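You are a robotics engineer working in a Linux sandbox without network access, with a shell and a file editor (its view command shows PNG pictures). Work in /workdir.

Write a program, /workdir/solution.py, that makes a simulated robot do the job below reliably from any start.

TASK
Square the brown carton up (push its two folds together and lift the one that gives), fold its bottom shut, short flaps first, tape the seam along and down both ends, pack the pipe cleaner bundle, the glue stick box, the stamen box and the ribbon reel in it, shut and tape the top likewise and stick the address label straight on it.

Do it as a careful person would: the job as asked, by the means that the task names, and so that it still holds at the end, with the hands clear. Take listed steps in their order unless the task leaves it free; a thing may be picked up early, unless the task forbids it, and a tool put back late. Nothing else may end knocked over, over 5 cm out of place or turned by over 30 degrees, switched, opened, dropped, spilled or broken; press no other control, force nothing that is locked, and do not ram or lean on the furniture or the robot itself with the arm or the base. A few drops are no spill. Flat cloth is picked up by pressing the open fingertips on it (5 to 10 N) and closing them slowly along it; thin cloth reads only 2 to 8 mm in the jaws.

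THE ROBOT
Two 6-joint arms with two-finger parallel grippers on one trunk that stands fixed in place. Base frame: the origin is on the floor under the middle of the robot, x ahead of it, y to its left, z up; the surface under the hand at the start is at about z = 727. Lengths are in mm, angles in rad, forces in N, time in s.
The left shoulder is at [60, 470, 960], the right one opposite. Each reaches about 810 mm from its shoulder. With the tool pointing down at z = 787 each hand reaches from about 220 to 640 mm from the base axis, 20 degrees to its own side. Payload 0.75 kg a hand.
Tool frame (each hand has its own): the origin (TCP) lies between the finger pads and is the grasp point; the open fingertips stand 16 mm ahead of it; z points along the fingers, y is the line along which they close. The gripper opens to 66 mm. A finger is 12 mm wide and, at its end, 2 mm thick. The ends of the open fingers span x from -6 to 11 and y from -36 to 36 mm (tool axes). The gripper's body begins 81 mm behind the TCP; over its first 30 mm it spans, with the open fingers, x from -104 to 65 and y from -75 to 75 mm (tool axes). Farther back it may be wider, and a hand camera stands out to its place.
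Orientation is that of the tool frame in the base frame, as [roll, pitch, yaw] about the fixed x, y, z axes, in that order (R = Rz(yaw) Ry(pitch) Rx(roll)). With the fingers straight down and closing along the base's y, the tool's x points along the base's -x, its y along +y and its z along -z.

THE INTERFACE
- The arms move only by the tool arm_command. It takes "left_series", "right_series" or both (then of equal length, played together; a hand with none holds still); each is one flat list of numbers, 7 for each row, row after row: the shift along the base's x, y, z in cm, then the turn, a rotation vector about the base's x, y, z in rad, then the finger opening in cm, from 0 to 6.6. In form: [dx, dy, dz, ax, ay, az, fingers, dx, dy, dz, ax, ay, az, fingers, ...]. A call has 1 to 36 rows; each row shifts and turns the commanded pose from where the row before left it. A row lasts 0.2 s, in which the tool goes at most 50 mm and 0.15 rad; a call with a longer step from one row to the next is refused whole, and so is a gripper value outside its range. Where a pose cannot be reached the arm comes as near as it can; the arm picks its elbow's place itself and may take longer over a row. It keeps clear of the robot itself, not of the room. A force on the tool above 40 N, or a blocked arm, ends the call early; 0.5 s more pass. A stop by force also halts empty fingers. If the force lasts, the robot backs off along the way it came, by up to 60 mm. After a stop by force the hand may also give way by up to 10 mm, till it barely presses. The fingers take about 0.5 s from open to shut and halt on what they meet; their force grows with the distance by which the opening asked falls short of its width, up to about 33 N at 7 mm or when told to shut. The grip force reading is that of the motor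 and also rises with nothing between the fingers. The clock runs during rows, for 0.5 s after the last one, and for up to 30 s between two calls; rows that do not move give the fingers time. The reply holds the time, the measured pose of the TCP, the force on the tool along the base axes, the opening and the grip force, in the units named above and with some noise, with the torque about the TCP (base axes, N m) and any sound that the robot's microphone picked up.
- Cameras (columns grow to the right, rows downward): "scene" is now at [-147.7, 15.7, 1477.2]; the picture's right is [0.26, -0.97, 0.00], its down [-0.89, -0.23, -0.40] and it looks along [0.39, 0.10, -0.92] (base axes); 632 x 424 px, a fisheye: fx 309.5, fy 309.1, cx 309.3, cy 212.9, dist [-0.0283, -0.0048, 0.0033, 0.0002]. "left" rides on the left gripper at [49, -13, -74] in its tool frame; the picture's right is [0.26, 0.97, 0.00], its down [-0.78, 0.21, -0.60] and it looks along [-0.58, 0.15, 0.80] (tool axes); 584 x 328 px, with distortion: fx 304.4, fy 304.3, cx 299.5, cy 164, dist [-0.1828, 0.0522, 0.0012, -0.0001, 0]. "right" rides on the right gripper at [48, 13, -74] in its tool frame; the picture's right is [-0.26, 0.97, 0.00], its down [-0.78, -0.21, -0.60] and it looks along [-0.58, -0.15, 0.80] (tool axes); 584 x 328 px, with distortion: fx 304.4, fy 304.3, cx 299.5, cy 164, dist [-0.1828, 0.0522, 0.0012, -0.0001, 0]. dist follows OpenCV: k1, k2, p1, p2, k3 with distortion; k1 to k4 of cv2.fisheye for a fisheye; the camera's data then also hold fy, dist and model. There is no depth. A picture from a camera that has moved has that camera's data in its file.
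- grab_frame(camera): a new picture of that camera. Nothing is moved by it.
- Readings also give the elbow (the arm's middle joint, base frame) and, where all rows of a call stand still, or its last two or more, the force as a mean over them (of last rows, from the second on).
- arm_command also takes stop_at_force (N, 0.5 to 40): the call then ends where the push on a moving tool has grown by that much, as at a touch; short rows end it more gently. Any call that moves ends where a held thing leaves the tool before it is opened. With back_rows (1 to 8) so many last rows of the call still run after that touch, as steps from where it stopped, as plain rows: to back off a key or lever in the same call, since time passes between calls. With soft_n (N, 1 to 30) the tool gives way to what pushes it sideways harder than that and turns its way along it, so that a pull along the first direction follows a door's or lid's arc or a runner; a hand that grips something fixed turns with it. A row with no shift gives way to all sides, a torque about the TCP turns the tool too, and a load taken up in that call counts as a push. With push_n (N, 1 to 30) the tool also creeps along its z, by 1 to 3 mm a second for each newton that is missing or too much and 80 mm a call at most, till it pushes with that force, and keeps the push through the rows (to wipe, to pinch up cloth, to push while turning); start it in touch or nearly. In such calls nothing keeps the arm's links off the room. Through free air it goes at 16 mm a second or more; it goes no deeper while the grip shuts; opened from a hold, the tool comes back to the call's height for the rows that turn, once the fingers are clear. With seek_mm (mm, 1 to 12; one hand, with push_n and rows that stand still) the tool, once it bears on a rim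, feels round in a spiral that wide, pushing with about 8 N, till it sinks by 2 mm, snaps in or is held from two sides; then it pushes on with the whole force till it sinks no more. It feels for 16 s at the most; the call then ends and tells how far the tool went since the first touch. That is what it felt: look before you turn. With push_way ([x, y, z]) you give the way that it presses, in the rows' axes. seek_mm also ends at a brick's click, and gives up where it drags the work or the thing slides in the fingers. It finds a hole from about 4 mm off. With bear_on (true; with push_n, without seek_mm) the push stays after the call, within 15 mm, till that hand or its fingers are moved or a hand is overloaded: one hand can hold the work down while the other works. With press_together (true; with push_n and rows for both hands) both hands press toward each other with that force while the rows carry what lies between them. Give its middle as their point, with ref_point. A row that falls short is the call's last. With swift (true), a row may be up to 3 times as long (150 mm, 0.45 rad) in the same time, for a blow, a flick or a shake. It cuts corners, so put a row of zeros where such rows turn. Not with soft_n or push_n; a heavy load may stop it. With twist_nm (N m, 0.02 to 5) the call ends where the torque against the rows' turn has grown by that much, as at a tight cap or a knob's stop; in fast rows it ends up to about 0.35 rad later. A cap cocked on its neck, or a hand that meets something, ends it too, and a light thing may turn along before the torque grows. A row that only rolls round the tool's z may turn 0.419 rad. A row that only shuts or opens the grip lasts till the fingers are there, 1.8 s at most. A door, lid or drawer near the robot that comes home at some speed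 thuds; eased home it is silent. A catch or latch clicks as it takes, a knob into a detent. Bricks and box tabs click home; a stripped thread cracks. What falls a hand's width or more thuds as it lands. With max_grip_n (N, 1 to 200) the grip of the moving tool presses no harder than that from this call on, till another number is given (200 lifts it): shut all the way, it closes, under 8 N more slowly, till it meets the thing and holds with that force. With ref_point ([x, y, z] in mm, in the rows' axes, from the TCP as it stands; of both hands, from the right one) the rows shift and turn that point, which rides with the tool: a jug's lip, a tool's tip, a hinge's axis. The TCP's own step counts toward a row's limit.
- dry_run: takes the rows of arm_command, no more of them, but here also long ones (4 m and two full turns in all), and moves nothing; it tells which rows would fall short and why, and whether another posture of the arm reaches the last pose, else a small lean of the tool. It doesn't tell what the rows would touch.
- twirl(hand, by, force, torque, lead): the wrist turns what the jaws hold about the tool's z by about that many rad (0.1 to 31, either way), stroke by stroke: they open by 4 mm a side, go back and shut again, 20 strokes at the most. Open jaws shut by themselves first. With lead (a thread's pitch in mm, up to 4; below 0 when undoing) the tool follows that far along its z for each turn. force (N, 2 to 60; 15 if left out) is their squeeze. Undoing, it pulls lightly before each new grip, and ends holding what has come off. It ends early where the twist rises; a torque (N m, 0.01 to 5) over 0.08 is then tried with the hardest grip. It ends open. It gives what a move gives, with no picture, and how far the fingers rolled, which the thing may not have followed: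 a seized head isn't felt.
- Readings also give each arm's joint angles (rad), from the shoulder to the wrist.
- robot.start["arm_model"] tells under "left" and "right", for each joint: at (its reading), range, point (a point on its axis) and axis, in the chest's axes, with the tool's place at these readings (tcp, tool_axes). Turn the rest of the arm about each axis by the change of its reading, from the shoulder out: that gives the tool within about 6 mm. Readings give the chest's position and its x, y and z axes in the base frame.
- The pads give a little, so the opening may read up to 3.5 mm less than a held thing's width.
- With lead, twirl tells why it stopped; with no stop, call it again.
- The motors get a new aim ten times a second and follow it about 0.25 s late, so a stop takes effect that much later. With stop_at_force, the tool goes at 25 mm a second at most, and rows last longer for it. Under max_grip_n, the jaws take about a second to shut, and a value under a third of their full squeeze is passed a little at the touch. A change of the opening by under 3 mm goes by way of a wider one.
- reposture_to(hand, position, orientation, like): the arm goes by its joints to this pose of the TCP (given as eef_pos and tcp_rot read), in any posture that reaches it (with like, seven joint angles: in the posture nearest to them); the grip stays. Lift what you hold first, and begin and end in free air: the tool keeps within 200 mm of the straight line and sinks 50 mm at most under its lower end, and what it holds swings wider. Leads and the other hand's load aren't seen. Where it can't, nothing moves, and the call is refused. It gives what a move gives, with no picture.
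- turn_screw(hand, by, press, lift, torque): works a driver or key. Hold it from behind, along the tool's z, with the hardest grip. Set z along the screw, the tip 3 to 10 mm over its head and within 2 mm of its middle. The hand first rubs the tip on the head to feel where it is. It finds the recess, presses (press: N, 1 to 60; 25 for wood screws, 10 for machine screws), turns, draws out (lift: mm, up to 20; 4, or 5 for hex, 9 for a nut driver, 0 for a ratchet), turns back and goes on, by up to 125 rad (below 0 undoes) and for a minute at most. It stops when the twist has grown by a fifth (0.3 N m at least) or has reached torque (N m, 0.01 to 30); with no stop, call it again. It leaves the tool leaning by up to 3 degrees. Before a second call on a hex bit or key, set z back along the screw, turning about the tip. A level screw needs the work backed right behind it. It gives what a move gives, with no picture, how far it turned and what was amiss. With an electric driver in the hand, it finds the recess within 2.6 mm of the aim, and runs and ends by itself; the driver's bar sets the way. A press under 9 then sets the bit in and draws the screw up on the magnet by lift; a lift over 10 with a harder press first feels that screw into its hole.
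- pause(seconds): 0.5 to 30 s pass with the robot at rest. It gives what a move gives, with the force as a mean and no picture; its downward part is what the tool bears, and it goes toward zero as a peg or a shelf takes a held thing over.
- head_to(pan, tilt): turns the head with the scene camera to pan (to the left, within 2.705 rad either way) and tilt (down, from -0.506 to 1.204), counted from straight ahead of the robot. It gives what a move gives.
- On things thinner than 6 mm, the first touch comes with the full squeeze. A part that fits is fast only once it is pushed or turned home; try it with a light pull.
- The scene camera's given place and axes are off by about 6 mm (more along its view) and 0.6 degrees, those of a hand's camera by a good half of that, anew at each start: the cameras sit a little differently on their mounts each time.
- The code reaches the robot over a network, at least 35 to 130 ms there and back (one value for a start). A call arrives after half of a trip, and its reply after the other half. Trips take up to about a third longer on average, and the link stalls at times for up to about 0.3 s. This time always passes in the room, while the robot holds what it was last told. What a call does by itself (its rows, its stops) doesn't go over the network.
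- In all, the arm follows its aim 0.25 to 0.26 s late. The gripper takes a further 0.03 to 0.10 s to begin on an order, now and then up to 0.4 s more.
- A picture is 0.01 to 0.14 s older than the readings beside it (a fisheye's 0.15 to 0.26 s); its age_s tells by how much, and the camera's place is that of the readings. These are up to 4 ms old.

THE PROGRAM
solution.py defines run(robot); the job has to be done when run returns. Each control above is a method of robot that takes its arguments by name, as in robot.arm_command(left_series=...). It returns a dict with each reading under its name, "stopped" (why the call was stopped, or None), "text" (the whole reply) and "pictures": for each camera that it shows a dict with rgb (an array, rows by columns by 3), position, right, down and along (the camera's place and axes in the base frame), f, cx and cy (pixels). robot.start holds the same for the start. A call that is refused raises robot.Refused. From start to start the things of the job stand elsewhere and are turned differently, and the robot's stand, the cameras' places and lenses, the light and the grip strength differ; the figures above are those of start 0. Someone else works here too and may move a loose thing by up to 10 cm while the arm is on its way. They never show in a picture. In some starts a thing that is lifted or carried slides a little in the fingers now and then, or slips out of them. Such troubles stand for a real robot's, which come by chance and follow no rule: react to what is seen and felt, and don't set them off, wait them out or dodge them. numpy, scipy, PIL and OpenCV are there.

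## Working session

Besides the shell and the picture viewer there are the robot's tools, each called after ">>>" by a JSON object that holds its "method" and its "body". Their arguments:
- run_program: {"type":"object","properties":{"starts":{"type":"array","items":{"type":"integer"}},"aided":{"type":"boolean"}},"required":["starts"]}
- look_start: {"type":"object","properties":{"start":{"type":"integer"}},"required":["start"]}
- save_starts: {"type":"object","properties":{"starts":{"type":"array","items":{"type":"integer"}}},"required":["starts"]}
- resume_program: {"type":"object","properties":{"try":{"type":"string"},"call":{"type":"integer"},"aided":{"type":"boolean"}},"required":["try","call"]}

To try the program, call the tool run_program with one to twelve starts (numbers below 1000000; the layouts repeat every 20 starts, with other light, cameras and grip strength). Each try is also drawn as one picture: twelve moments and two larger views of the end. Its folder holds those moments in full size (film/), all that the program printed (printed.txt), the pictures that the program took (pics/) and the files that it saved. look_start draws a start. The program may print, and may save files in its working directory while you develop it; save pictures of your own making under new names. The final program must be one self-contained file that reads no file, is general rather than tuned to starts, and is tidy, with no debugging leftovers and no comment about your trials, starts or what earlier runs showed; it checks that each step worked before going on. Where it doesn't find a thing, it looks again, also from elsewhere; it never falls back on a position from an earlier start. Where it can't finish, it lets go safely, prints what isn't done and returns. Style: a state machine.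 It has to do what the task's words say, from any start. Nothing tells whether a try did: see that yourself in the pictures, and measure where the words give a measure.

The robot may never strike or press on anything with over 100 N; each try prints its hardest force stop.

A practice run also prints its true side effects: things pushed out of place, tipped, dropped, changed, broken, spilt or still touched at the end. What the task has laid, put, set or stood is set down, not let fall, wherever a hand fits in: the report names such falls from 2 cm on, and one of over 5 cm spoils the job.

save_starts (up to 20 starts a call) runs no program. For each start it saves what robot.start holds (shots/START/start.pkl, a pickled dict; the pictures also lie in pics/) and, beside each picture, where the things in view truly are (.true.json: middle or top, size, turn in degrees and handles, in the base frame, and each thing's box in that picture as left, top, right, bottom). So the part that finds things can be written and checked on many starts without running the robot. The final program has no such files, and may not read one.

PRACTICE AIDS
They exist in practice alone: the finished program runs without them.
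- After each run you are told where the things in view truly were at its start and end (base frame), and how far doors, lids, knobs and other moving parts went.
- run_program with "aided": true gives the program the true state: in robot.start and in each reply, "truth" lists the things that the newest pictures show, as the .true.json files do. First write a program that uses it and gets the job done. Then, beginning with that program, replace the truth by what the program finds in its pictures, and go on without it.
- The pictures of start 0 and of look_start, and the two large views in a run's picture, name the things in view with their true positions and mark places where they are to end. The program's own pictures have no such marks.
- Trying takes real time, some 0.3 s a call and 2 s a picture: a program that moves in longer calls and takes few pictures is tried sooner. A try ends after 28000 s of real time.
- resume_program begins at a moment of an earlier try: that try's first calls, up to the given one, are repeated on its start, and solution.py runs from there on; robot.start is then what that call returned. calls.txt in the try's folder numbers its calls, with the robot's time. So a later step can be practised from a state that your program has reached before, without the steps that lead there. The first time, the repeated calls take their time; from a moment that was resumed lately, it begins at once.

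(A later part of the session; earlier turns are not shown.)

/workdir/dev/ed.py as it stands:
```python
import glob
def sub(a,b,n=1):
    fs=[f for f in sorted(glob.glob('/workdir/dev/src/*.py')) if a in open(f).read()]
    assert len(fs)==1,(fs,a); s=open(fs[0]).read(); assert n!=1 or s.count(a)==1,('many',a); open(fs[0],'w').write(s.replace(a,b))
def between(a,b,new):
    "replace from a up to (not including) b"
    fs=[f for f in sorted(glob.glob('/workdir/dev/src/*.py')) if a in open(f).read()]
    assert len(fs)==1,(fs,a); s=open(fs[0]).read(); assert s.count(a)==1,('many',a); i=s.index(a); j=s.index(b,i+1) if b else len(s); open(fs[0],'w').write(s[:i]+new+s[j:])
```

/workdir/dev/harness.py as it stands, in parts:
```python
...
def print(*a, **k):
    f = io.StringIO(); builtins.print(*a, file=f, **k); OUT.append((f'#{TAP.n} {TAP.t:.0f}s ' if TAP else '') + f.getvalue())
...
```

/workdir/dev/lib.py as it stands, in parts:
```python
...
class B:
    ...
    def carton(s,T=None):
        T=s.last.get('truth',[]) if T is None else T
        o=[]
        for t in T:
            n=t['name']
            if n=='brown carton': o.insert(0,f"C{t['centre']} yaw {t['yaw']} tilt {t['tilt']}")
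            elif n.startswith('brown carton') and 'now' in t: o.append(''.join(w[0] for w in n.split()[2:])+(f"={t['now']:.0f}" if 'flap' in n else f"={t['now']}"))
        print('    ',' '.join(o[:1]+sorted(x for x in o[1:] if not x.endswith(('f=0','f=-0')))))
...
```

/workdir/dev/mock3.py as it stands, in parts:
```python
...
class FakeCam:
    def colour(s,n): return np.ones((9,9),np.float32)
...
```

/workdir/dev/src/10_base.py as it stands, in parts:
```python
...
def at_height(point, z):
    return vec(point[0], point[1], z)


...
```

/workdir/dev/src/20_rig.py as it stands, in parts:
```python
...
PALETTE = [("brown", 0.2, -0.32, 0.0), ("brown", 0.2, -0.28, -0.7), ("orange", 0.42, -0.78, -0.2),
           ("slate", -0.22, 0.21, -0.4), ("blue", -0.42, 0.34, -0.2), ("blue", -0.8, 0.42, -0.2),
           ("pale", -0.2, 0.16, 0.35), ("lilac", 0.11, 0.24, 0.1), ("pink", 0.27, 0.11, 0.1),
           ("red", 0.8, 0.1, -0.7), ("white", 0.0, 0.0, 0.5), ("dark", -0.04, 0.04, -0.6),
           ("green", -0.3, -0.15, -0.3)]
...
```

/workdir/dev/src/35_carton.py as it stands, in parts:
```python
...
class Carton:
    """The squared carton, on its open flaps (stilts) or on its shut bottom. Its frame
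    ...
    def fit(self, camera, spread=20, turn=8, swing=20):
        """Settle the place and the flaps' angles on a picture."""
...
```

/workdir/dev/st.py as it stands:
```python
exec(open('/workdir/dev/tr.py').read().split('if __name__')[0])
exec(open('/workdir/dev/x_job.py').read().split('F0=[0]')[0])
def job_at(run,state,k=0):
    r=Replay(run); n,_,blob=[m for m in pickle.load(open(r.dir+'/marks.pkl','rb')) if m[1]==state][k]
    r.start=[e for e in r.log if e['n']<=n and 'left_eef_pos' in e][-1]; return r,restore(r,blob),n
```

View /tmp/a.png

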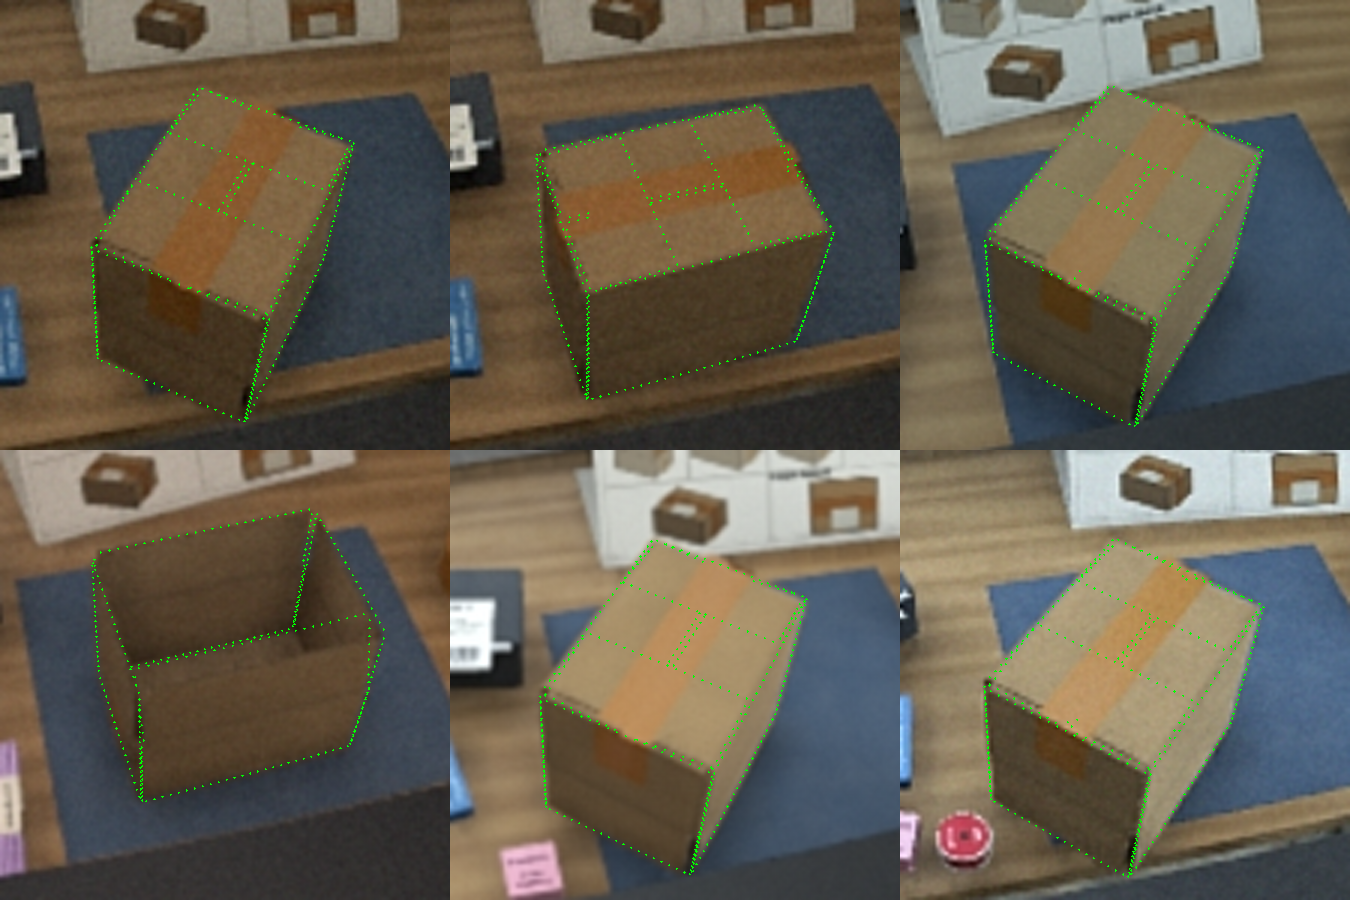

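```bash
cd /workdir/dev; cat src/20_rig.py
```

```text
# ----------------------------------------------------------------- cameras

# Colours as log(red / green), log(blue / green) and log(green / the table's green).
PALETTE = [("brown", 0.2, -0.32, 0.0), ("brown", 0.2, -0.28, -0.7), ("orange", 0.42, -0.78, -0.2),
           ("slate", -0.22, 0.21, -0.4), ("blue", -0.42, 0.34, -0.2), ("blue", -0.8, 0.42, -0.2),
           ("pale", -0.2, 0.16, 0.35), ("lilac", 0.11, 0.24, 0.1), ("pink", 0.27, 0.11, 0.1),
           ("red", 0.8, 0.1, -0.7), ("white", 0.0, 0.0, 0.5), ("dark", -0.04, 0.04, -0.6),
           ("green", -0.3, -0.15, -0.3)]


class Camera:
    """A picture with the place and the lens of the camera that took it."""

    def __init__(self, picture):
        self.p = vec(*picture["position"])
        self.R = orthogonal([picture["right"], picture["down"], picture["along"]])
        self.given = Pose(self.p, self.R)
        self.focal = vec(picture["f"], picture["fy"])
        self.centre = vec(picture["cx"], picture["cy"])
        self.lens = vec(*picture["dist"])
        self.fisheye = picture["model"] == "fisheye"
        self.rgb = np.asarray(picture["rgb"], np.float32)
        self.clear = np.ones(self.rgb.shape[:2], np.float32)   # 0 where the robot is in the way
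        smooth = cv2.GaussianBlur(self.rgb, (0, 0), 0.7)
        self.slopes = np.dstack(np.gradient(smooth[..., ::2], axis=(1, 0)))
        logs = np.log(smooth + 8)
        tint = np.dstack([logs[..., 0] - logs[..., 1], logs[..., 2] - logs[..., 1], logs[..., 1]])
        brown = (abs(tint[..., 0] - 0.2) < 0.13) & (abs(tint[..., 1] + 0.32) < 0.14)
        usual = np.median(tint[brown], axis=0) if brown.mean() > 0.03 else vec(0.2, -0.32, 4.9)
        self.tint = (tint - usual + PALETTE[0][1:]).astype(np.float32)
        self.classes = np.argmin([((self.tint - entry[1:]) ** 2) @ (1, 1, 0.03)
                                  for entry in PALETTE], axis=0)

    def colour(self, names):
        """1 where the picture has one of these colours, else 0."""
        return np.float32([entry[0] in names.split() for entry in PALETTE])[self.classes] * self.clear

    def placed(self, position, axes):
        other = copy.copy(self)
        other.p, other.R = position, axes
        return other

    def project(self, points):
        v = (np.asarray(points, float) - self.p) @ self.R
        k = self.lens
        if self.fisheye:
            r = np.hypot(v[..., 0], v[..., 1]) + 1e-9
            t = np.arctan2(r, v[..., 2])
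            flat = v[..., :2] * (t * np.polyval([*k[::-1], 1], t * t) / r)[..., None]
        else:
            depth = np.maximum(v[..., 2], 0.3 * np.hypot(v[..., 0], v[..., 1]) + 1e-9)
            x, y = v[..., 0] / depth, v[..., 1] / depth
            r2 = x * x + y * y
            scale = 1 + r2 * (k[0] + r2 * (k[1] + r2 * k[4]))
            flat = np.stack([x * scale + 2 * k[2] * x * y + k[3] * (r2 + 2 * x * x),
                             y * scale + 2 * k[3] * x * y + k[2] * (r2 + 2 * y * y)], -1)
        return flat * self.focal + self.centre

    def hide(self, corners):
        """Mark what a convex body covers in the picture."""
        points = np.linspace(corners[:, None], corners[None], 7).reshape(-1, 3)
        v = (points - self.p) @ self.R
        points = points[v[:, 2] > 0.45 * np.hypot(v[:, 0], v[:, 1])]
        if len(points):
            hull = cv2.convexHull(self.project(points).astype(np.int32))
            cv2.fillConvexPoly(self.clear, hull, 0)
            cv2.polylines(self.clear, [hull], True, 0, 3 if self.fisheye else 21)


def sample(image, pixels):
    """The image's values at any array of pixel positions; zero outside it."""
    pixels = np.asarray(pixels, np.float32)
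    count = pixels[..., 0].size
    grid = np.resize(pixels, (count // 1024 + 1, min(count, 1024), 2))
    values = cv2.remap(image, grid, None, cv2.INTER_LINEAR)
    return values.reshape(-1, *image.shape[2:])[:count].reshape(*pixels.shape[:-1],
                                                                *image.shape[2:])


# ------------------------------------------------------------------- robot

PLATFORM = lattice((-100, 176), (-610, 610), (770, 828))          # the slab that the arms stand on
BALL = np.array([unit(v) for v in itertools.product((-1, 0, 1), repeat=3) if sum(map(abs, v)) % 2])


class Rig:
    """The robot, moved by where its hands truly are."""

    def __init__(self, robot):
        self.robot = robot
        self.reply = robot.start
        self.heard = []
        self.scene_shift, self.scene_turn = ZERO, np.eye(3)
        chest = vec(*self.reply["chest position"]).round()
        self.arms = {hand: Arm(hand, chest + (60, 470 * SIDE[hand], 0)) for hand in HANDS}
        self.take(self.reply)
        for hand, arm in self.arms.items():
            arm.resync()
            camera = Camera(robot.start["pictures"][hand])
            arm.mount = Pose((camera.p - arm.goal.p) @ arm.goal.R, arm.goal.R.T @ camera.R)

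    def take(self, reply):
        self.reply = reply
        for hand, arm in self.arms.items():
            arm.readings = np.delete(vec(*reply[hand + "_joint angles"]), 2)
        for line in reply.get("text", "").splitlines():
            if line.startswith("heard:"):
                self.heard += line[6:].replace(",", " ").split()

    def width(self, hand):
        return self.reply[hand + "_grip_width"]

    def miss(self, hand):
        """From where a hand's tip was sent to where it is."""
        arm = self.arms[hand]
        now = arm.pose()
        return now.p - arm.goal.p + (now.R - arm.goal.R) @ arm.tip

    def move(self, paths, step=35, turn=0.11, rows=1, hold=0, push=None, trim=False, **options):
        """Lead hands through poses on straight lines, by step mm and turn rad a row
        at most. push gives the force that a hand builds up on the way."""
        paths = {hand: [way] if isinstance(way, Pose) else way for hand, way in paths.items()}
        steps = self._steps(self._divide(paths, step, turn, rows), push or {}, hold)
        for start in range(0, max(map(len, steps.values())), 36):
            series = {hand + "_series": [v for s in some[start:start + 36]
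                                         for v in self.arms[hand].row(*s)]
                      for hand, some in steps.items()}
            self.take(self.robot.arm_command(**series, **options))
            if self.reply["stopped"] or "out of reach" in self.reply["text"]:
                self._halt(paths, self.reply["stopped"] or "an arm fell short of a pose")
        if trim:
            if max(norm(self.miss(hand)) for hand in paths) > 45:
                self._halt(paths, "a hand did not get to where it was sent")
            for hand in paths:
                self.arms[hand].trim()

    def _halt(self, hands, why):
        for hand in hands:
            self.arms[hand].resync()
        raise Stopped(why)

    def _steps(self, plans, push, hold):
        """For each hand and row the pose, the joints' angles after and before it, and the
        push. Rows are put in where a joint would have to turn too fast."""
        joints = {}
        for hand, plan in plans.items():
            arm = self.arms[hand]
            way = joints[hand] = [arm.inverse(arm.goal, arm.readings)]
            for pose in plan:
                way.append(arm.inverse(pose, way[-1]))
                if arm.slack(way[-1]) < min(0.02, arm.slack(way[0])) or abs(way[-1] - way[-2]).max() > math.pi:
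                    raise OutOfReach(f"the {hand} arm would run into a joint's stop")
        counts = 1 + abs(np.diff(np.hstack(list(joints.values())), axis=0)).max(1) // 0.24
        steps = {hand: [] for hand in plans}
        for hand, plan in plans.items():
            before, way = self.arms[hand].push, joints[hand]
            forces = np.linspace(before, push.get(hand, before), len(way))[1:]
            for pose, first, last, force, count in zip(plan, way, way[1:], forces, counts):
                between = np.linspace(first, last, int(count) + 1)
                steps[hand] += [(pose, b, a, force) for a, b in zip(between, between[1:])]
            steps[hand] += [(plan[-1], way[-1], way[-1], forces[-1])] * hold
        return steps

    def _divide(self, paths, step, turn, rows):
        """One pose a row for each hand, all hands passing their n-th pose together."""
        plans = {hand: [self.arms[hand].goal] for hand in paths}
        for n in range(max(map(len, paths.values()))):
            legs = {hand: (plans[hand][-1], way[min(n, len(way) - 1)])
                    for hand, way in paths.items()}
            count = math.ceil(max(max(rows, norm(b.p - a.p) / step, norm(rotvec(b.R @ a.R.T)) / turn)
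                                  for a, b in legs.values()))
            for hand, (a, b) in legs.items():
                grip = a.grip if b.grip is None else b.grip
                about = rotvec(b.R @ a.R.T)
                plans[hand] += [Pose(a.p + k * (b.p - a.p), rotmat(k * about) @ a.R, grip)
                                for k in np.linspace(0, 1, count + 1)[1:]]
        return {hand: list(map(self.arms[hand].leaned, plan[1:])) for hand, plan in plans.items()}

    def travel(self, targets, bend=1, pace=0.125, **options):
        """Bring hands to other postures through free air."""
        arms = {hand: self.arms[hand] for hand in targets}
        count = 1
        for hand, arm in arms.items():
            way = [arm.goal] + arm.swing(arm.goal, targets[hand], 8, bend)
            for a, b in zip(way, way[1:]):
                count = max(count, 8 * norm(rotvec(b.R @ a.R.T)) / pace,
                            8 * norm(b.p - a.p) / (330 * pace))
            change = arm.inverse(targets[hand], bend=bend) - arm.readings
            count = max(count, abs(change).max() / (1.5 * pace))
        self.move({hand: arm.swing(arm.goal, targets[hand], math.ceil(count), bend)
                   for hand, arm in arms.items()}, step=48, turn=0.145, trim=True, **options)

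    def lower(self, hand, pose, force=0):
        """Bring a hand down on something, slowly at the end, and press on it."""
        self.move({hand: shifted(pose, Z * 10)}, step=16)
        self.move({hand: pose}, rows=4 + round(force / 3), push={hand: -force * Z})

    def release(self, hand, by):
        """Stop pressing, and open the jaws a little."""
        arm = self.arms[hand]
        arm.carry()
        self.move({hand: arm.goal._replace(grip=min(OPEN, self.width(hand) + by))}, hold=3,
                  push={hand: ZERO})

    def back_off(self, hand, distance):
        goal = self.arms[hand].goal
        self.move({hand: shifted(goal, -distance * goal.R[:, 2])}, step=20, push={hand: ZERO})

    def locate(self, name, camera, readings=None):
        """The camera put where it truly was when its arm had these readings."""
        if name == "scene":
            return camera.placed(camera.given.p + self.scene_shift, self.scene_turn @ camera.given.R)
        arm = self.arms[name]
        tool = arm.forward((arm.readings if readings is None else readings) + arm.offset)
        return camera.placed(tool.p + tool.R @ arm.mount.p, tool.R @ arm.mount.R)

    def picture(self, name):
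        """A new picture, with the camera where it truly is and the robot masked out."""
        camera = self.locate(name, Camera(self.robot.grab_frame(camera=name)["pictures"][name]))
        for y in np.linspace(-0.9, 0.9, 10):
            camera.hide(PLATFORM * (1, 0.1, 1) + Y * y * PLATFORM[-1, 1])
        for hand, arm in self.arms.items():
            tool = arm.pose()
            for side in (1, -1):
                finger = (FINGER + Y * self.width(hand) / 2) * (1, side, 1)
                camera.hide(tool.p + finger @ tool.R.T)
            if hand != name:
                camera.hide(tool.p + HAND_BODY @ tool.R.T)
                joints = arm.chain(arm.readings + arm.offset)[1]
                for ends in (joints[1:3], joints[2:4]):
                    camera.hide((ends[:, None] + 42 * BALL).reshape(-1, 3))
        return camera
```

```bash
cd /workdir/dev; cat src/50_fold.py
```

```text
# ---------------------------------------------------- squaring and folding

DRAG_POINT, DRAG_PIVOT = 135, 330
ASKEW = 10                       # from this yaw on, the carton cannot be rolled in the clamp


def chisel(place, hand, angle=0.0, out=0.0, up=0.0):
    """The pose that sets a shut hand's edge on its fold, raised by an angle about the crease."""
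    radius = FOLD_RADIUS[hand]
    local = CREASE + (0, SIDE[hand] * (radius * cos(angle) + out), radius * sin(angle) + up)
    axes = (aim(np.clip(-80, place[2] - 100, place[2] - 75), 56 - angle / 3.8, -90) if hand == "left"
            else aim(place[2] + 90, 64, 90))
    return reach(at_height(place, MAT + CARD) + rz(place[2]) @ local, axes, 0,
                 (0, 2 * np.sign(axes[2, 1]), 16))


def dragged(place, side, shift):
    """Where the flat carton ends when a point near one of its folds is dragged."""
    along = rz(place[2])[:, 1] * side
    point = at_height(place, 0) + along * DRAG_POINT
    for _ in range(6):
        along = unit(along * DRAG_PIVOT + shift / 6)
    return at_height(point + shift - along * DRAG_POINT, heading_of(along * side) - 90)


def squaring_room(start, end):
    """The room for dragging the flat carton, and for the left hand at its fold."""
    room = [Block(end + rz(end[2]) @ (-4, 200, 0), (20, 24), 900)]
    if norm(end - start):
        room += [Block(on_way, (126, 180), 900) for on_way in ((start + end) / 2, end)]
    return room


def both(pose_of, *steps):
    """For each hand, the poses that a function gives for the steps."""
    return {hand: [pose_of(hand, *np.atleast_1d(step)) for step in steps] for hand in HANDS}


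def inward(yaw, force):
    return {hand: -SIDE[hand] * force * rz(yaw)[:, 1] for hand in HANDS}


RELAXED = inward(0, 0)


class Folder:
    """Two-handed moves on the carton."""

    def __init__(self, bench):
        self.bench, self.rig = bench, bench.rig

    def hindrance(self, place, margin=0):
        """By how many mm in all the flat carton at a place is short of reach or room."""
        outline = at_height(place, MAT) + np.insert(FLAT_CARTON, 2, 0, axis=1) @ rz(place[2]).T
        blocks = self.bench.blocks("flat carton", *ITEMS)
        beyond = max(self.rig.arms["left"].stretch(chisel(place, "left", angle)) - most
                     for angle, most in ((0, 572), (48, 588)))
        return sum(max(0, lack) for lack in (
            margin + beyond, margin + 192 - outline[:, 0].min(),
            5 * (margin - gap(Thing("flat carton", place).footprint(count=100), blocks)),
            *(3 - gap(hand_points(chisel(place, hand, 1, 12 + margin)), blocks) for hand in HANDS)))

    def drag_pose(self, place, side, shift):
        """The right hand's pose on the flat carton for a drag; None if there is no reach or room."""
        point = at_height(place, MAT + 3 * CARD) + rz(place[2])[:, 1] * side * DRAG_POINT
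        arm, blocks = self.rig.arms["right"], self.bench.blocks("flat carton", *ITEMS)
        for heading, pitch in ((40, 85), (0, 85), (90, 85), (130, 85), (70, 68)):
            pose = reach(point, aim(heading, pitch), 0)
            if all(arm.can_reach(end) and gap(arm.points(end), blocks) > 8
                   for end in (pose, shifted(pose, 1.1 * shift))):
                return pose
        return None

    def plan_drag(self, place):
        """The side and the shift of a short drag that helps most and meets few items."""
        items = [self.bench.things[name].footprint() for name in ITEMS]

        def cost(drag):
            end = dragged(place, *drag)
            met = sum(gap(item, squaring_room(place, end)) < 8 for item in items)
            return 20 * self.hindrance(end, 8) + norm(drag[1]) + 3 * abs(end[2] - 5) + 120 * met

        shifts = lattice(range(-140, 141, 20), range(-60, 141, 20), (0,))
        for drag in sorted(itertools.product((1, -1), shifts[np.linalg.norm(shifts, axis=1) > 15]), key=cost):
            if self.drag_pose(place, *drag):
                return drag
        return None

    def drag(self, place, side, shift):
        pose = self.drag_pose(place, side, shift)
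        self.bench.fly({"right": shifted(pose, Z * 30)})
        self.rig.lower("right", pose, 9)
        self.rig.move({"right": pose}, rows=2, push={"right": 3 * unit(shift) - 9 * Z})
        self.rig.move({"right": shifted(pose, shift * 1.1)}, step=8)
        self.rig.move({"right": shifted(pose, shift * 1.1)}, rows=2, push=RELAXED)
        self.bench.things["flat carton"].place = dragged(place, side, shift)
        self.rig.back_off("right", 50)

    def square(self, tube, nudge):
        """Push the folds together, lift the right one, and hold the creases bent well past
        square, as they spring back. nudge sets the fingers higher on the folds."""
        rig, yaw, opened = self.rig, tube.place[2], tube.angle
        ups = {"left": nudge + 1.5 + 1.5 * (opened > 12), "right": nudge + 0.6 - 5 * (opened > 12)}

        def folds(hand, left, right, up=0, out=0):
            angle = left if hand == "left" else right
            return chisel(tube.place, hand, angle, out, ups[hand] + up * (angle > 0))

        def span():
            left, right = (arm.pose() for arm in rig.arms.values())
            return norm(left.p - right.p + 16 * (left.R - right.R)[:, 2])

        def give_up(angle, why):
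            rig.move(both(folds, (0, angle), (0, opened), (0, opened, 0, 15)), step=10, push=RELAXED)
            raise Trouble(why)

        self.bench.fly({hand: shifted(folds(hand, 0, opened, 0, 12 + opened / 5), 30 * Z) for hand in HANDS},
                       "flat carton")
        wanted = {hand: folds(hand, 0, opened).p[2] for hand in HANDS}
        for _ in range(4):
            rig.move(both(folds, (0, opened, 0, 11 + opened / 8)), step=6)
            rig.move(both(folds, (0, opened, 0, 1)), step=4)
            errors = {hand: rig.arms[hand].pose().p[2] - wanted[hand] for hand in HANDS}
            if max(map(abs, errors.values())) < 1.2 + opened / 30:
                break
            for hand in HANDS:
                ups[hand] -= 0.8 * errors[hand]
        if opened < 24:
            rig.move(both(folds, (0, opened)), rows=5, push=inward(yaw, 9))
            flat = span()
            if flat < 340:
                give_up(opened, "a finger slipped past its fold")
            rig.move(both(folds, (0, opened + 6)), step=2)
            rig.move(both(folds, (0, 30, 4)), step=6, push=inward(yaw, 7))
            if span() > flat - 3:
                give_up(15, "the carton stayed flat")
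        if opened < 50:
            rig.move(both(folds, (0, 45, 6), (0, 58, 8)), step=8, push=inward(yaw, 3))
        rig.move(both(folds, (0, max(opened + 3, 70), 6)), rows=3, step=8, push=inward(yaw, 2.5))
        rig.move(both(folds, (15, 73, 4), (30, 79, 4), (40, 85, 3), (48, 90, 2)), step=10, hold=34)
        rig.move(both(folds, (44, 87, -6), (33, 80, -8), (20, 78, -8)), step=8, push=inward(yaw, 0.5))
        rig.move(both(folds, (11, 82, -8), (2.5, 88, -5)), step=8, push=RELAXED)
        rig.move({"left": [folds("left", 1, 0, 0, 20), folds("left", 12, 0, 0, 45)],
                  "right": folds("right", 0, 88, -5, 50)}, step=10)

    def stand_by(self):
        """Both hands high beside the carton, where they don't hide it."""
        middle = self.bench.carton.middle
        self.bench.fly({hand: Pose(vec(350, middle[1] + 250 * SIDE[hand], 1000),
                                   aim(-80 * SIDE[hand], 45), OPEN) for hand in HANDS})

    def carry(self, goal, lift, rolls=(0, 0), force=8, rolling_force=8, offset=0):
        """Clamp the carton by its end walls, offset from their middles. The right hand's two
        fingertips keep it square and turn it, on the left hand's shut tip as a pivot.
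        Lift it, take it to the goal, roll it and set it down."""
        rig, carton = self.rig, self.bench.carton
        first, last = carton.place[2], goal.place[2]
        high = max(carton.middle[2], goal.middle[2]) + lift

        def clamp(hand, share, roll, z, out=-1):
            yaw = first + share * (last - first)
            frame = rz(yaw) @ ry(roll)
            point = (at_height(carton.middle + share * (goal.middle - carton.middle), z)
                     + frame @ (-offset, SIDE[hand] * (HALF_LENGTH + 2 + out), 0))
            if hand == "left":
                spin = 110 * (np.mean(rolls) - roll) / max(1, np.ptp(rolls)) - np.ptp(rolls) / 7
                axes = aim(max(yaw, 0) - 93, 38 if max(first, last) < ASKEW else 66, spin)
                return reach(point, axes, 0, (-5, 0, 16))
            pitch = np.interp(roll, (0, 90, 180), (38, 0, -18))
            return reach(point, frame @ aim(90, pitch), OPEN - offset / 3, (1 - 6 * cos(roll), 0, 16))

        start, end = (0, rolls[0], carton.middle[2]), (1, rolls[1], goal.middle[2] - 1)
        self.bench.fly({hand: shifted(clamp(hand, *start, 35), 10 * Z) for hand in HANDS})
        rig.move(both(clamp, (*start, 15), start), step=8)
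        rig.move(both(clamp, start), rows=5, push=inward(first, force))
        rig.move(both(clamp, (0, rolls[0], high)), step=12)
        rig.move(both(clamp, *((share, rolls[0], high) for share in np.linspace(0, 1, 9)[1:])), step=15,
                 push=inward(last, force))
        if np.ptp(rolls):
            rig.move(both(clamp, (1, rolls[0], high)), rows=2, push=inward(last, rolling_force))
            rig.move(both(clamp, *((1, roll, high) for roll in np.linspace(*rolls, 13)[1:])), step=15)
        rig.move(both(clamp, (1, rolls[1], min(high, end[2] + 12))), step=15)
        rig.move(both(clamp, end), step=3)
        self.bench.carton = goal
        rig.move(both(clamp, end), rows=5, push=RELAXED)
        rig.move(both(clamp, (*end, 12), (1, rolls[1], end[2] + 15, 45)), step=12)

    def fold_short_flaps(self):
        """Bend both short flaps well into the carton, as they spring back."""
        carton = self.bench.carton

        def finger(hand, angle, radius=50, off=3):
            pitch = np.interp(angle, (0, 90, 135), (15, 50, 64))
            return reach(carton.on_flap(hand, angle, radius, off),
                         carton.R @ aim(-90 * SIDE[hand], pitch, -90 * SIDE[hand]), 0)

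        self.bench.fly({hand: finger(hand, 0, 50, 35) for hand in HANDS})
        for angles in ((0, 20, 40), (60, 75, 90, 105, 120, 135, 142)):
            push = {hand: force - 2 * Z * sin(angles[-1])
                    for hand, force in inward(carton.place[2], 2 * cos(angles[-1])).items()}
            self.rig.move(both(finger, *angles), step=8, hold=angles[-1] // 100 * 10, push=push)
        self.rig.move(both(finger, *range(120, 0, -20), (0, 80, 30)), step=15, push=RELAXED)
        carton.flaps.update(left=70, right=70)

    def on_long_flap(self, hand, angle, radius=55, off=4, y=0, pitch=42):
        """A shut hand's tip on its long flap: the near one for the left hand."""
        carton, side = self.bench.carton, SIDE[hand]
        return reach(carton.on_flap(LONG_FLAP[hand], angle, radius, off, y * side),
                     carton.R @ aim(10 - 90 * side, pitch, -90 * side), 0)

    def fold_long_flaps(self):
        """Hold the short flaps down and roll each long flap over them by its end."""
        rig, carton = self.rig, self.bench.carton
        first = {hand: np.clip(carton.flaps[LONG_FLAP[hand]], -38, 0) for hand in HANDS}

        def jaws(hand, angle, grip, y=70):
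            side = SIDE[hand]
            yaw = carton.place[2] if hand == "right" else min(carton.place[2], 3)   # to keep the wrist bent
            return reach(carton.on_flap(LONG_FLAP[hand], angle, 60, 0, y * side),
                         rz(yaw) @ ry(side * max(angle, -27)) @ aim(-90 * side, 12, 180), grip)

        def span(y, z):
            axes = carton.R @ aim(90, 67, -76)
            return reach(carton.at(13, y, z), axes, OPEN, (0, 35 * np.sign(axes[2, 1]), 16))

        def roll(hand, *angles, **options):
            rig.move({hand: [jaws(hand, angle, 0) for angle in angles]}, step=9, **options)

        def take(hand):
            rig.move({hand: jaws(hand, first[hand], OPEN)}, step=20)
            rig.move({hand: jaws(hand, first[hand], 0)}, hold=4, max_grip_n=200)
            if not 1 < rig.width(hand) < 9:
                raise Trouble(f"the {LONG_FLAP[hand]} flap is not between the fingers")

        self.bench.fly({"left": jaws("left", first["left"], OPEN, 140), "right": span(0, 135)})
        take("left")
        rig.move({"right": span(50, 115)}, trim=True)
        rig.move({"right": [span(50, 32), span(44, -6)]}, step=12, push={"right": -2 * Z})
        roll("left", first["left"] / 2, 0, 20, 40, push={"left": -Z})
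        rig.move({"right": [span(44, 45), span(30, 100), span(-60, 140)]}, step=25, push=RELAXED)
        roll("left", 60, 78)
        roll("left", 60, 38, push=RELAXED)
        self.bench.fly({"right": jaws("right", first["right"], OPEN, 145)})
        take("right")
        roll("right", first["right"] / 2, 0, 20, 40, 60, 78, push={"right": -Z})
        roll("right", 60, 38, push=RELAXED)
        rig.move(both(jaws, (38, 20)), hold=2)
        rig.move(both(jaws, (38, 20, 140)))
        carton.flaps.update(near=38, far=38, left=85, right=85)

    def crease_long_flaps(self):
        """Press both long flaps flat."""
        self.bench.fly({hand: self.on_long_flap(hand, 10, 95, y=40) for hand in HANDS})
        self.rig.move(both(self.on_long_flap, (15, 60)), step=20)
        self.rig.move(both(self.on_long_flap, 30, 45, 60, 75, 90), step=8, hold=12,
                      push=dict.fromkeys(HANDS, -5 * Z))
        self.rig.move(both(self.on_long_flap, 75, 60, 45, 30, (15, 95)), step=12, push=RELAXED)
        self.bench.carton.flaps.update(near=44, far=44)

    def spread_long_flaps(self):
        """Bend both long flaps outward, to let a hand in between them. The fingers slide
        toward the hinges on the way, which keeps the carton down on the mat."""
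        rig, carton = self.rig, self.bench.carton

        def angle(hand, by):
            return max(min(0, carton.flaps[LONG_FLAP[hand]] + 8) - by, -100)

        def inside(hand, by, radius):
            return self.on_long_flap(hand, angle(hand, by), radius, -4, 45 * SIDE[hand], 60)

        def bend(force, *steps):
            last = {hand: angle(hand, steps[-1][0]) for hand in HANDS}
            rig.move(both(inside, *steps), step=8, push={
                hand: force * carton.R @ (-SIDE[hand] * cos(last[hand]), 0, sin(last[hand])) for hand in HANDS})

        self.bench.fly({hand: inside(hand, -12, 105) for hand in HANDS})
        rig.move(both(inside, (-15, 62)), step=15)
        bend(4.3, (0, 59), (17, 57), (35, 53))
        bend(5.6, (58, 47))
        bend(4, (80, 46), (100, 47))
        carton.flaps.update(near=-48, far=-48)
        rig.move(both(inside, (40, 48), (20, 52), (0, 55), (-25, 105)), step=12, push=RELAXED)
```

```bash
cd /workdir/dev; cat > /tmp/t3.py <<'E'
exec(open('/workdir/dev/st.py').read())
for s in sys.argv[1:]:
    run=f'060_start{s}'; out=[]
    def cam_at(state,k=0):
        r,job,n=job_at(run,state,k)
        m=[m for m,c in r.frames if m>n and c=='scene'][0]
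        return r.pic(job.rig,m),job
    for state in ('check_standing','fold_long_flaps','crease_long_flaps','turn_for_taping','tape','turn_over','spread_flaps'):
        try: cam,job=cam_at(state)
        except Exception as e: continue
        c=copy.deepcopy(job.bench.carton); c.fit(cam,32,10,16); out.append(f'{c.score:.2f}')
    cam,job=cam_at('check_standing')
    g=np.median(cam.rgb[...,1][cam.colour('brown')>0])
    c=copy.deepcopy(job.bench.carton); c.place=c.place+(0,70,0); c.fit(cam,32,10,16); out.append(f'| off {c.score:.2f}')
    c=Carton(job.bench.carton.place,False); c.fit(cam,32,10,16); out.append(f'| low {c.score:.2f}')
    place=job.bench.carton.place
    cam,job=cam_at('check_square')
    c=Carton(at_height(job.bench.carton.middle,job.bench.carton.place[2]),True); c.fit(cam,44,16,0); out.append(f'| lying {c.score:.2f}')
    print(s,'g',g,*out,flush=True)
E
(python3 /tmp/t3.py 1 11 20 23 26 28 > /tmp/o1 &  python3 /tmp/t3.py 29 30 34 35 37 38 > /tmp/o2; wait); cat /tmp/o1 /tmp/o2
```

```text
1 g 94.0 0.41 0.45 0.36 0.39 0.45 0.34 0.38 | off 0.14 | low 0.23 | lying 0.13
11 g 86.0 0.34 0.36 0.32 0.36 0.40 0.33 0.29 | off -0.05 | low 0.19 | lying 0.14
20 g 95.0 0.41 0.41 0.36 0.39 0.40 0.32 0.35 | off 0.12 | low 0.23 | lying 0.19
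23 g 95.0 0.38 0.41 0.35 0.39 0.43 0.36 0.36 | off 0.16 | low 0.24 | lying 0.20
26 g 94.0 0.39 0.38 0.34 0.41 0.41 0.31 0.38 | off 0.12 | low 0.19 | lying 0.16
28 g 95.0 0.41 0.42 0.41 0.43 0.44 0.37 0.38 | off 0.18 | low 0.26 | lying 0.14
29 g 99.0 0.39 0.41 0.35 0.40 0.37 0.31 0.37 | off 0.14 | low 0.21 | lying 0.10
30 g 82.0 0.37 0.37 0.32 0.36 0.38 0.31 0.32 | off 0.12 | low 0.19 | lying 0.17
34 g 112.0 0.40 0.42 0.36 0.39 0.43 0.34 0.41 | off 0.16 | low 0.25 | lying 0.21
35 g 78.0 0.33 0.36 0.32 0.34 0.39 0.31 0.29 | off 0.06 | low 0.17 | lying 0.15
37 g 64.0 0.30 0.33 0.28 0.34 0.37 0.30 | off 0.08 | low 0.14 | lying 0.08
38 g 99.0 0.35 0.37 0.33 0.35 0.41 0.33 0.31 | off 0.08 | low 0.15 | lying 0.09
```

```bash
cd /workdir/dev; grep -n "\.slopes" src/*.py; cat > /tmp/e.py <<'E'
exec(open('/workdir/dev/ed.py').read())
sub('''        self.slopes = np.dstack(np.gradient(smooth[..., ::2], axis=(1, 0)))
''','')
sub('''        self.tint = (tint - usual + PALETTE[0][1:]).astype(np.float32)
''','''        self.tint = (tint - usual + PALETTE[0][1:]).astype(np.float32)
        self.slopes = np.dstack(np.gradient(smooth[..., ::2], axis=(1, 0))) * 105 / math.exp(usual[2])
''')
E
python3 /tmp/e.py; (python3 /tmp/t3.py 1 11 20 23 26 28 > /tmp/o1 &  python3 /tmp/t3.py 29 30 34 35 37 38 > /tmp/o2; wait); cat /tmp/o1 /tmp/o2
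```

```text
src/20_rig.py:25:        self.slopes = np.dstack(np.gradient(smooth[..., ::2], axis=(1, 0)))
src/35_carton.py:91:        slopes = sample(camera.slopes, pixels)
1 g 94.0 0.41 0.44 0.33 0.36 0.42 0.31 0.37 | off 0.14 | low 0.22 | lying 0.09
11 g 86.0 0.36 0.37 0.33 0.37 0.40 0.33 0.31 | off -0.03 | low 0.21 | lying 0.14
20 g 95.0 0.41 0.40 0.35 0.39 0.39 0.30 0.35 | off 0.12 | low 0.23 | lying 0.17
23 g 95.0 0.39 0.40 0.35 0.39 0.42 0.36 0.36 | off 0.17 | low 0.24 | lying 0.19
26 g 94.0 0.39 0.37 0.32 0.40 0.39 0.31 0.37 | off 0.12 | low 0.19 | lying 0.15
28 g 95.0 0.41 0.41 0.40 0.42 0.43 0.37 0.38 | off 0.18 | low 0.26 | lying 0.13
29 g 99.0 0.38 0.39 0.33 0.37 0.34 0.29 0.35 | off 0.14 | low 0.20 | lying 0.07
30 g 82.0 0.39 0.38 0.32 0.36 0.38 0.30 0.33 | off 0.14 | low 0.21 | lying 0.16
34 g 112.0 0.38 0.39 0.32 0.34 0.39 0.29 0.37 | off 0.14 | low 0.22 | lying 0.16
35 g 78.0 0.36 0.39 0.35 0.36 0.41 0.32 0.32 | off 0.09 | low 0.21 | lying 0.16
37 g 64.0 0.37 0.39 0.34 0.39 0.41 0.35 | off 0.15 | low 0.22 | lying 0.13
38 g 99.0 0.35 0.35 0.31 0.32 0.38 0.29 0.30 | off 0.09 | low 0.15 | lying 0.06
```

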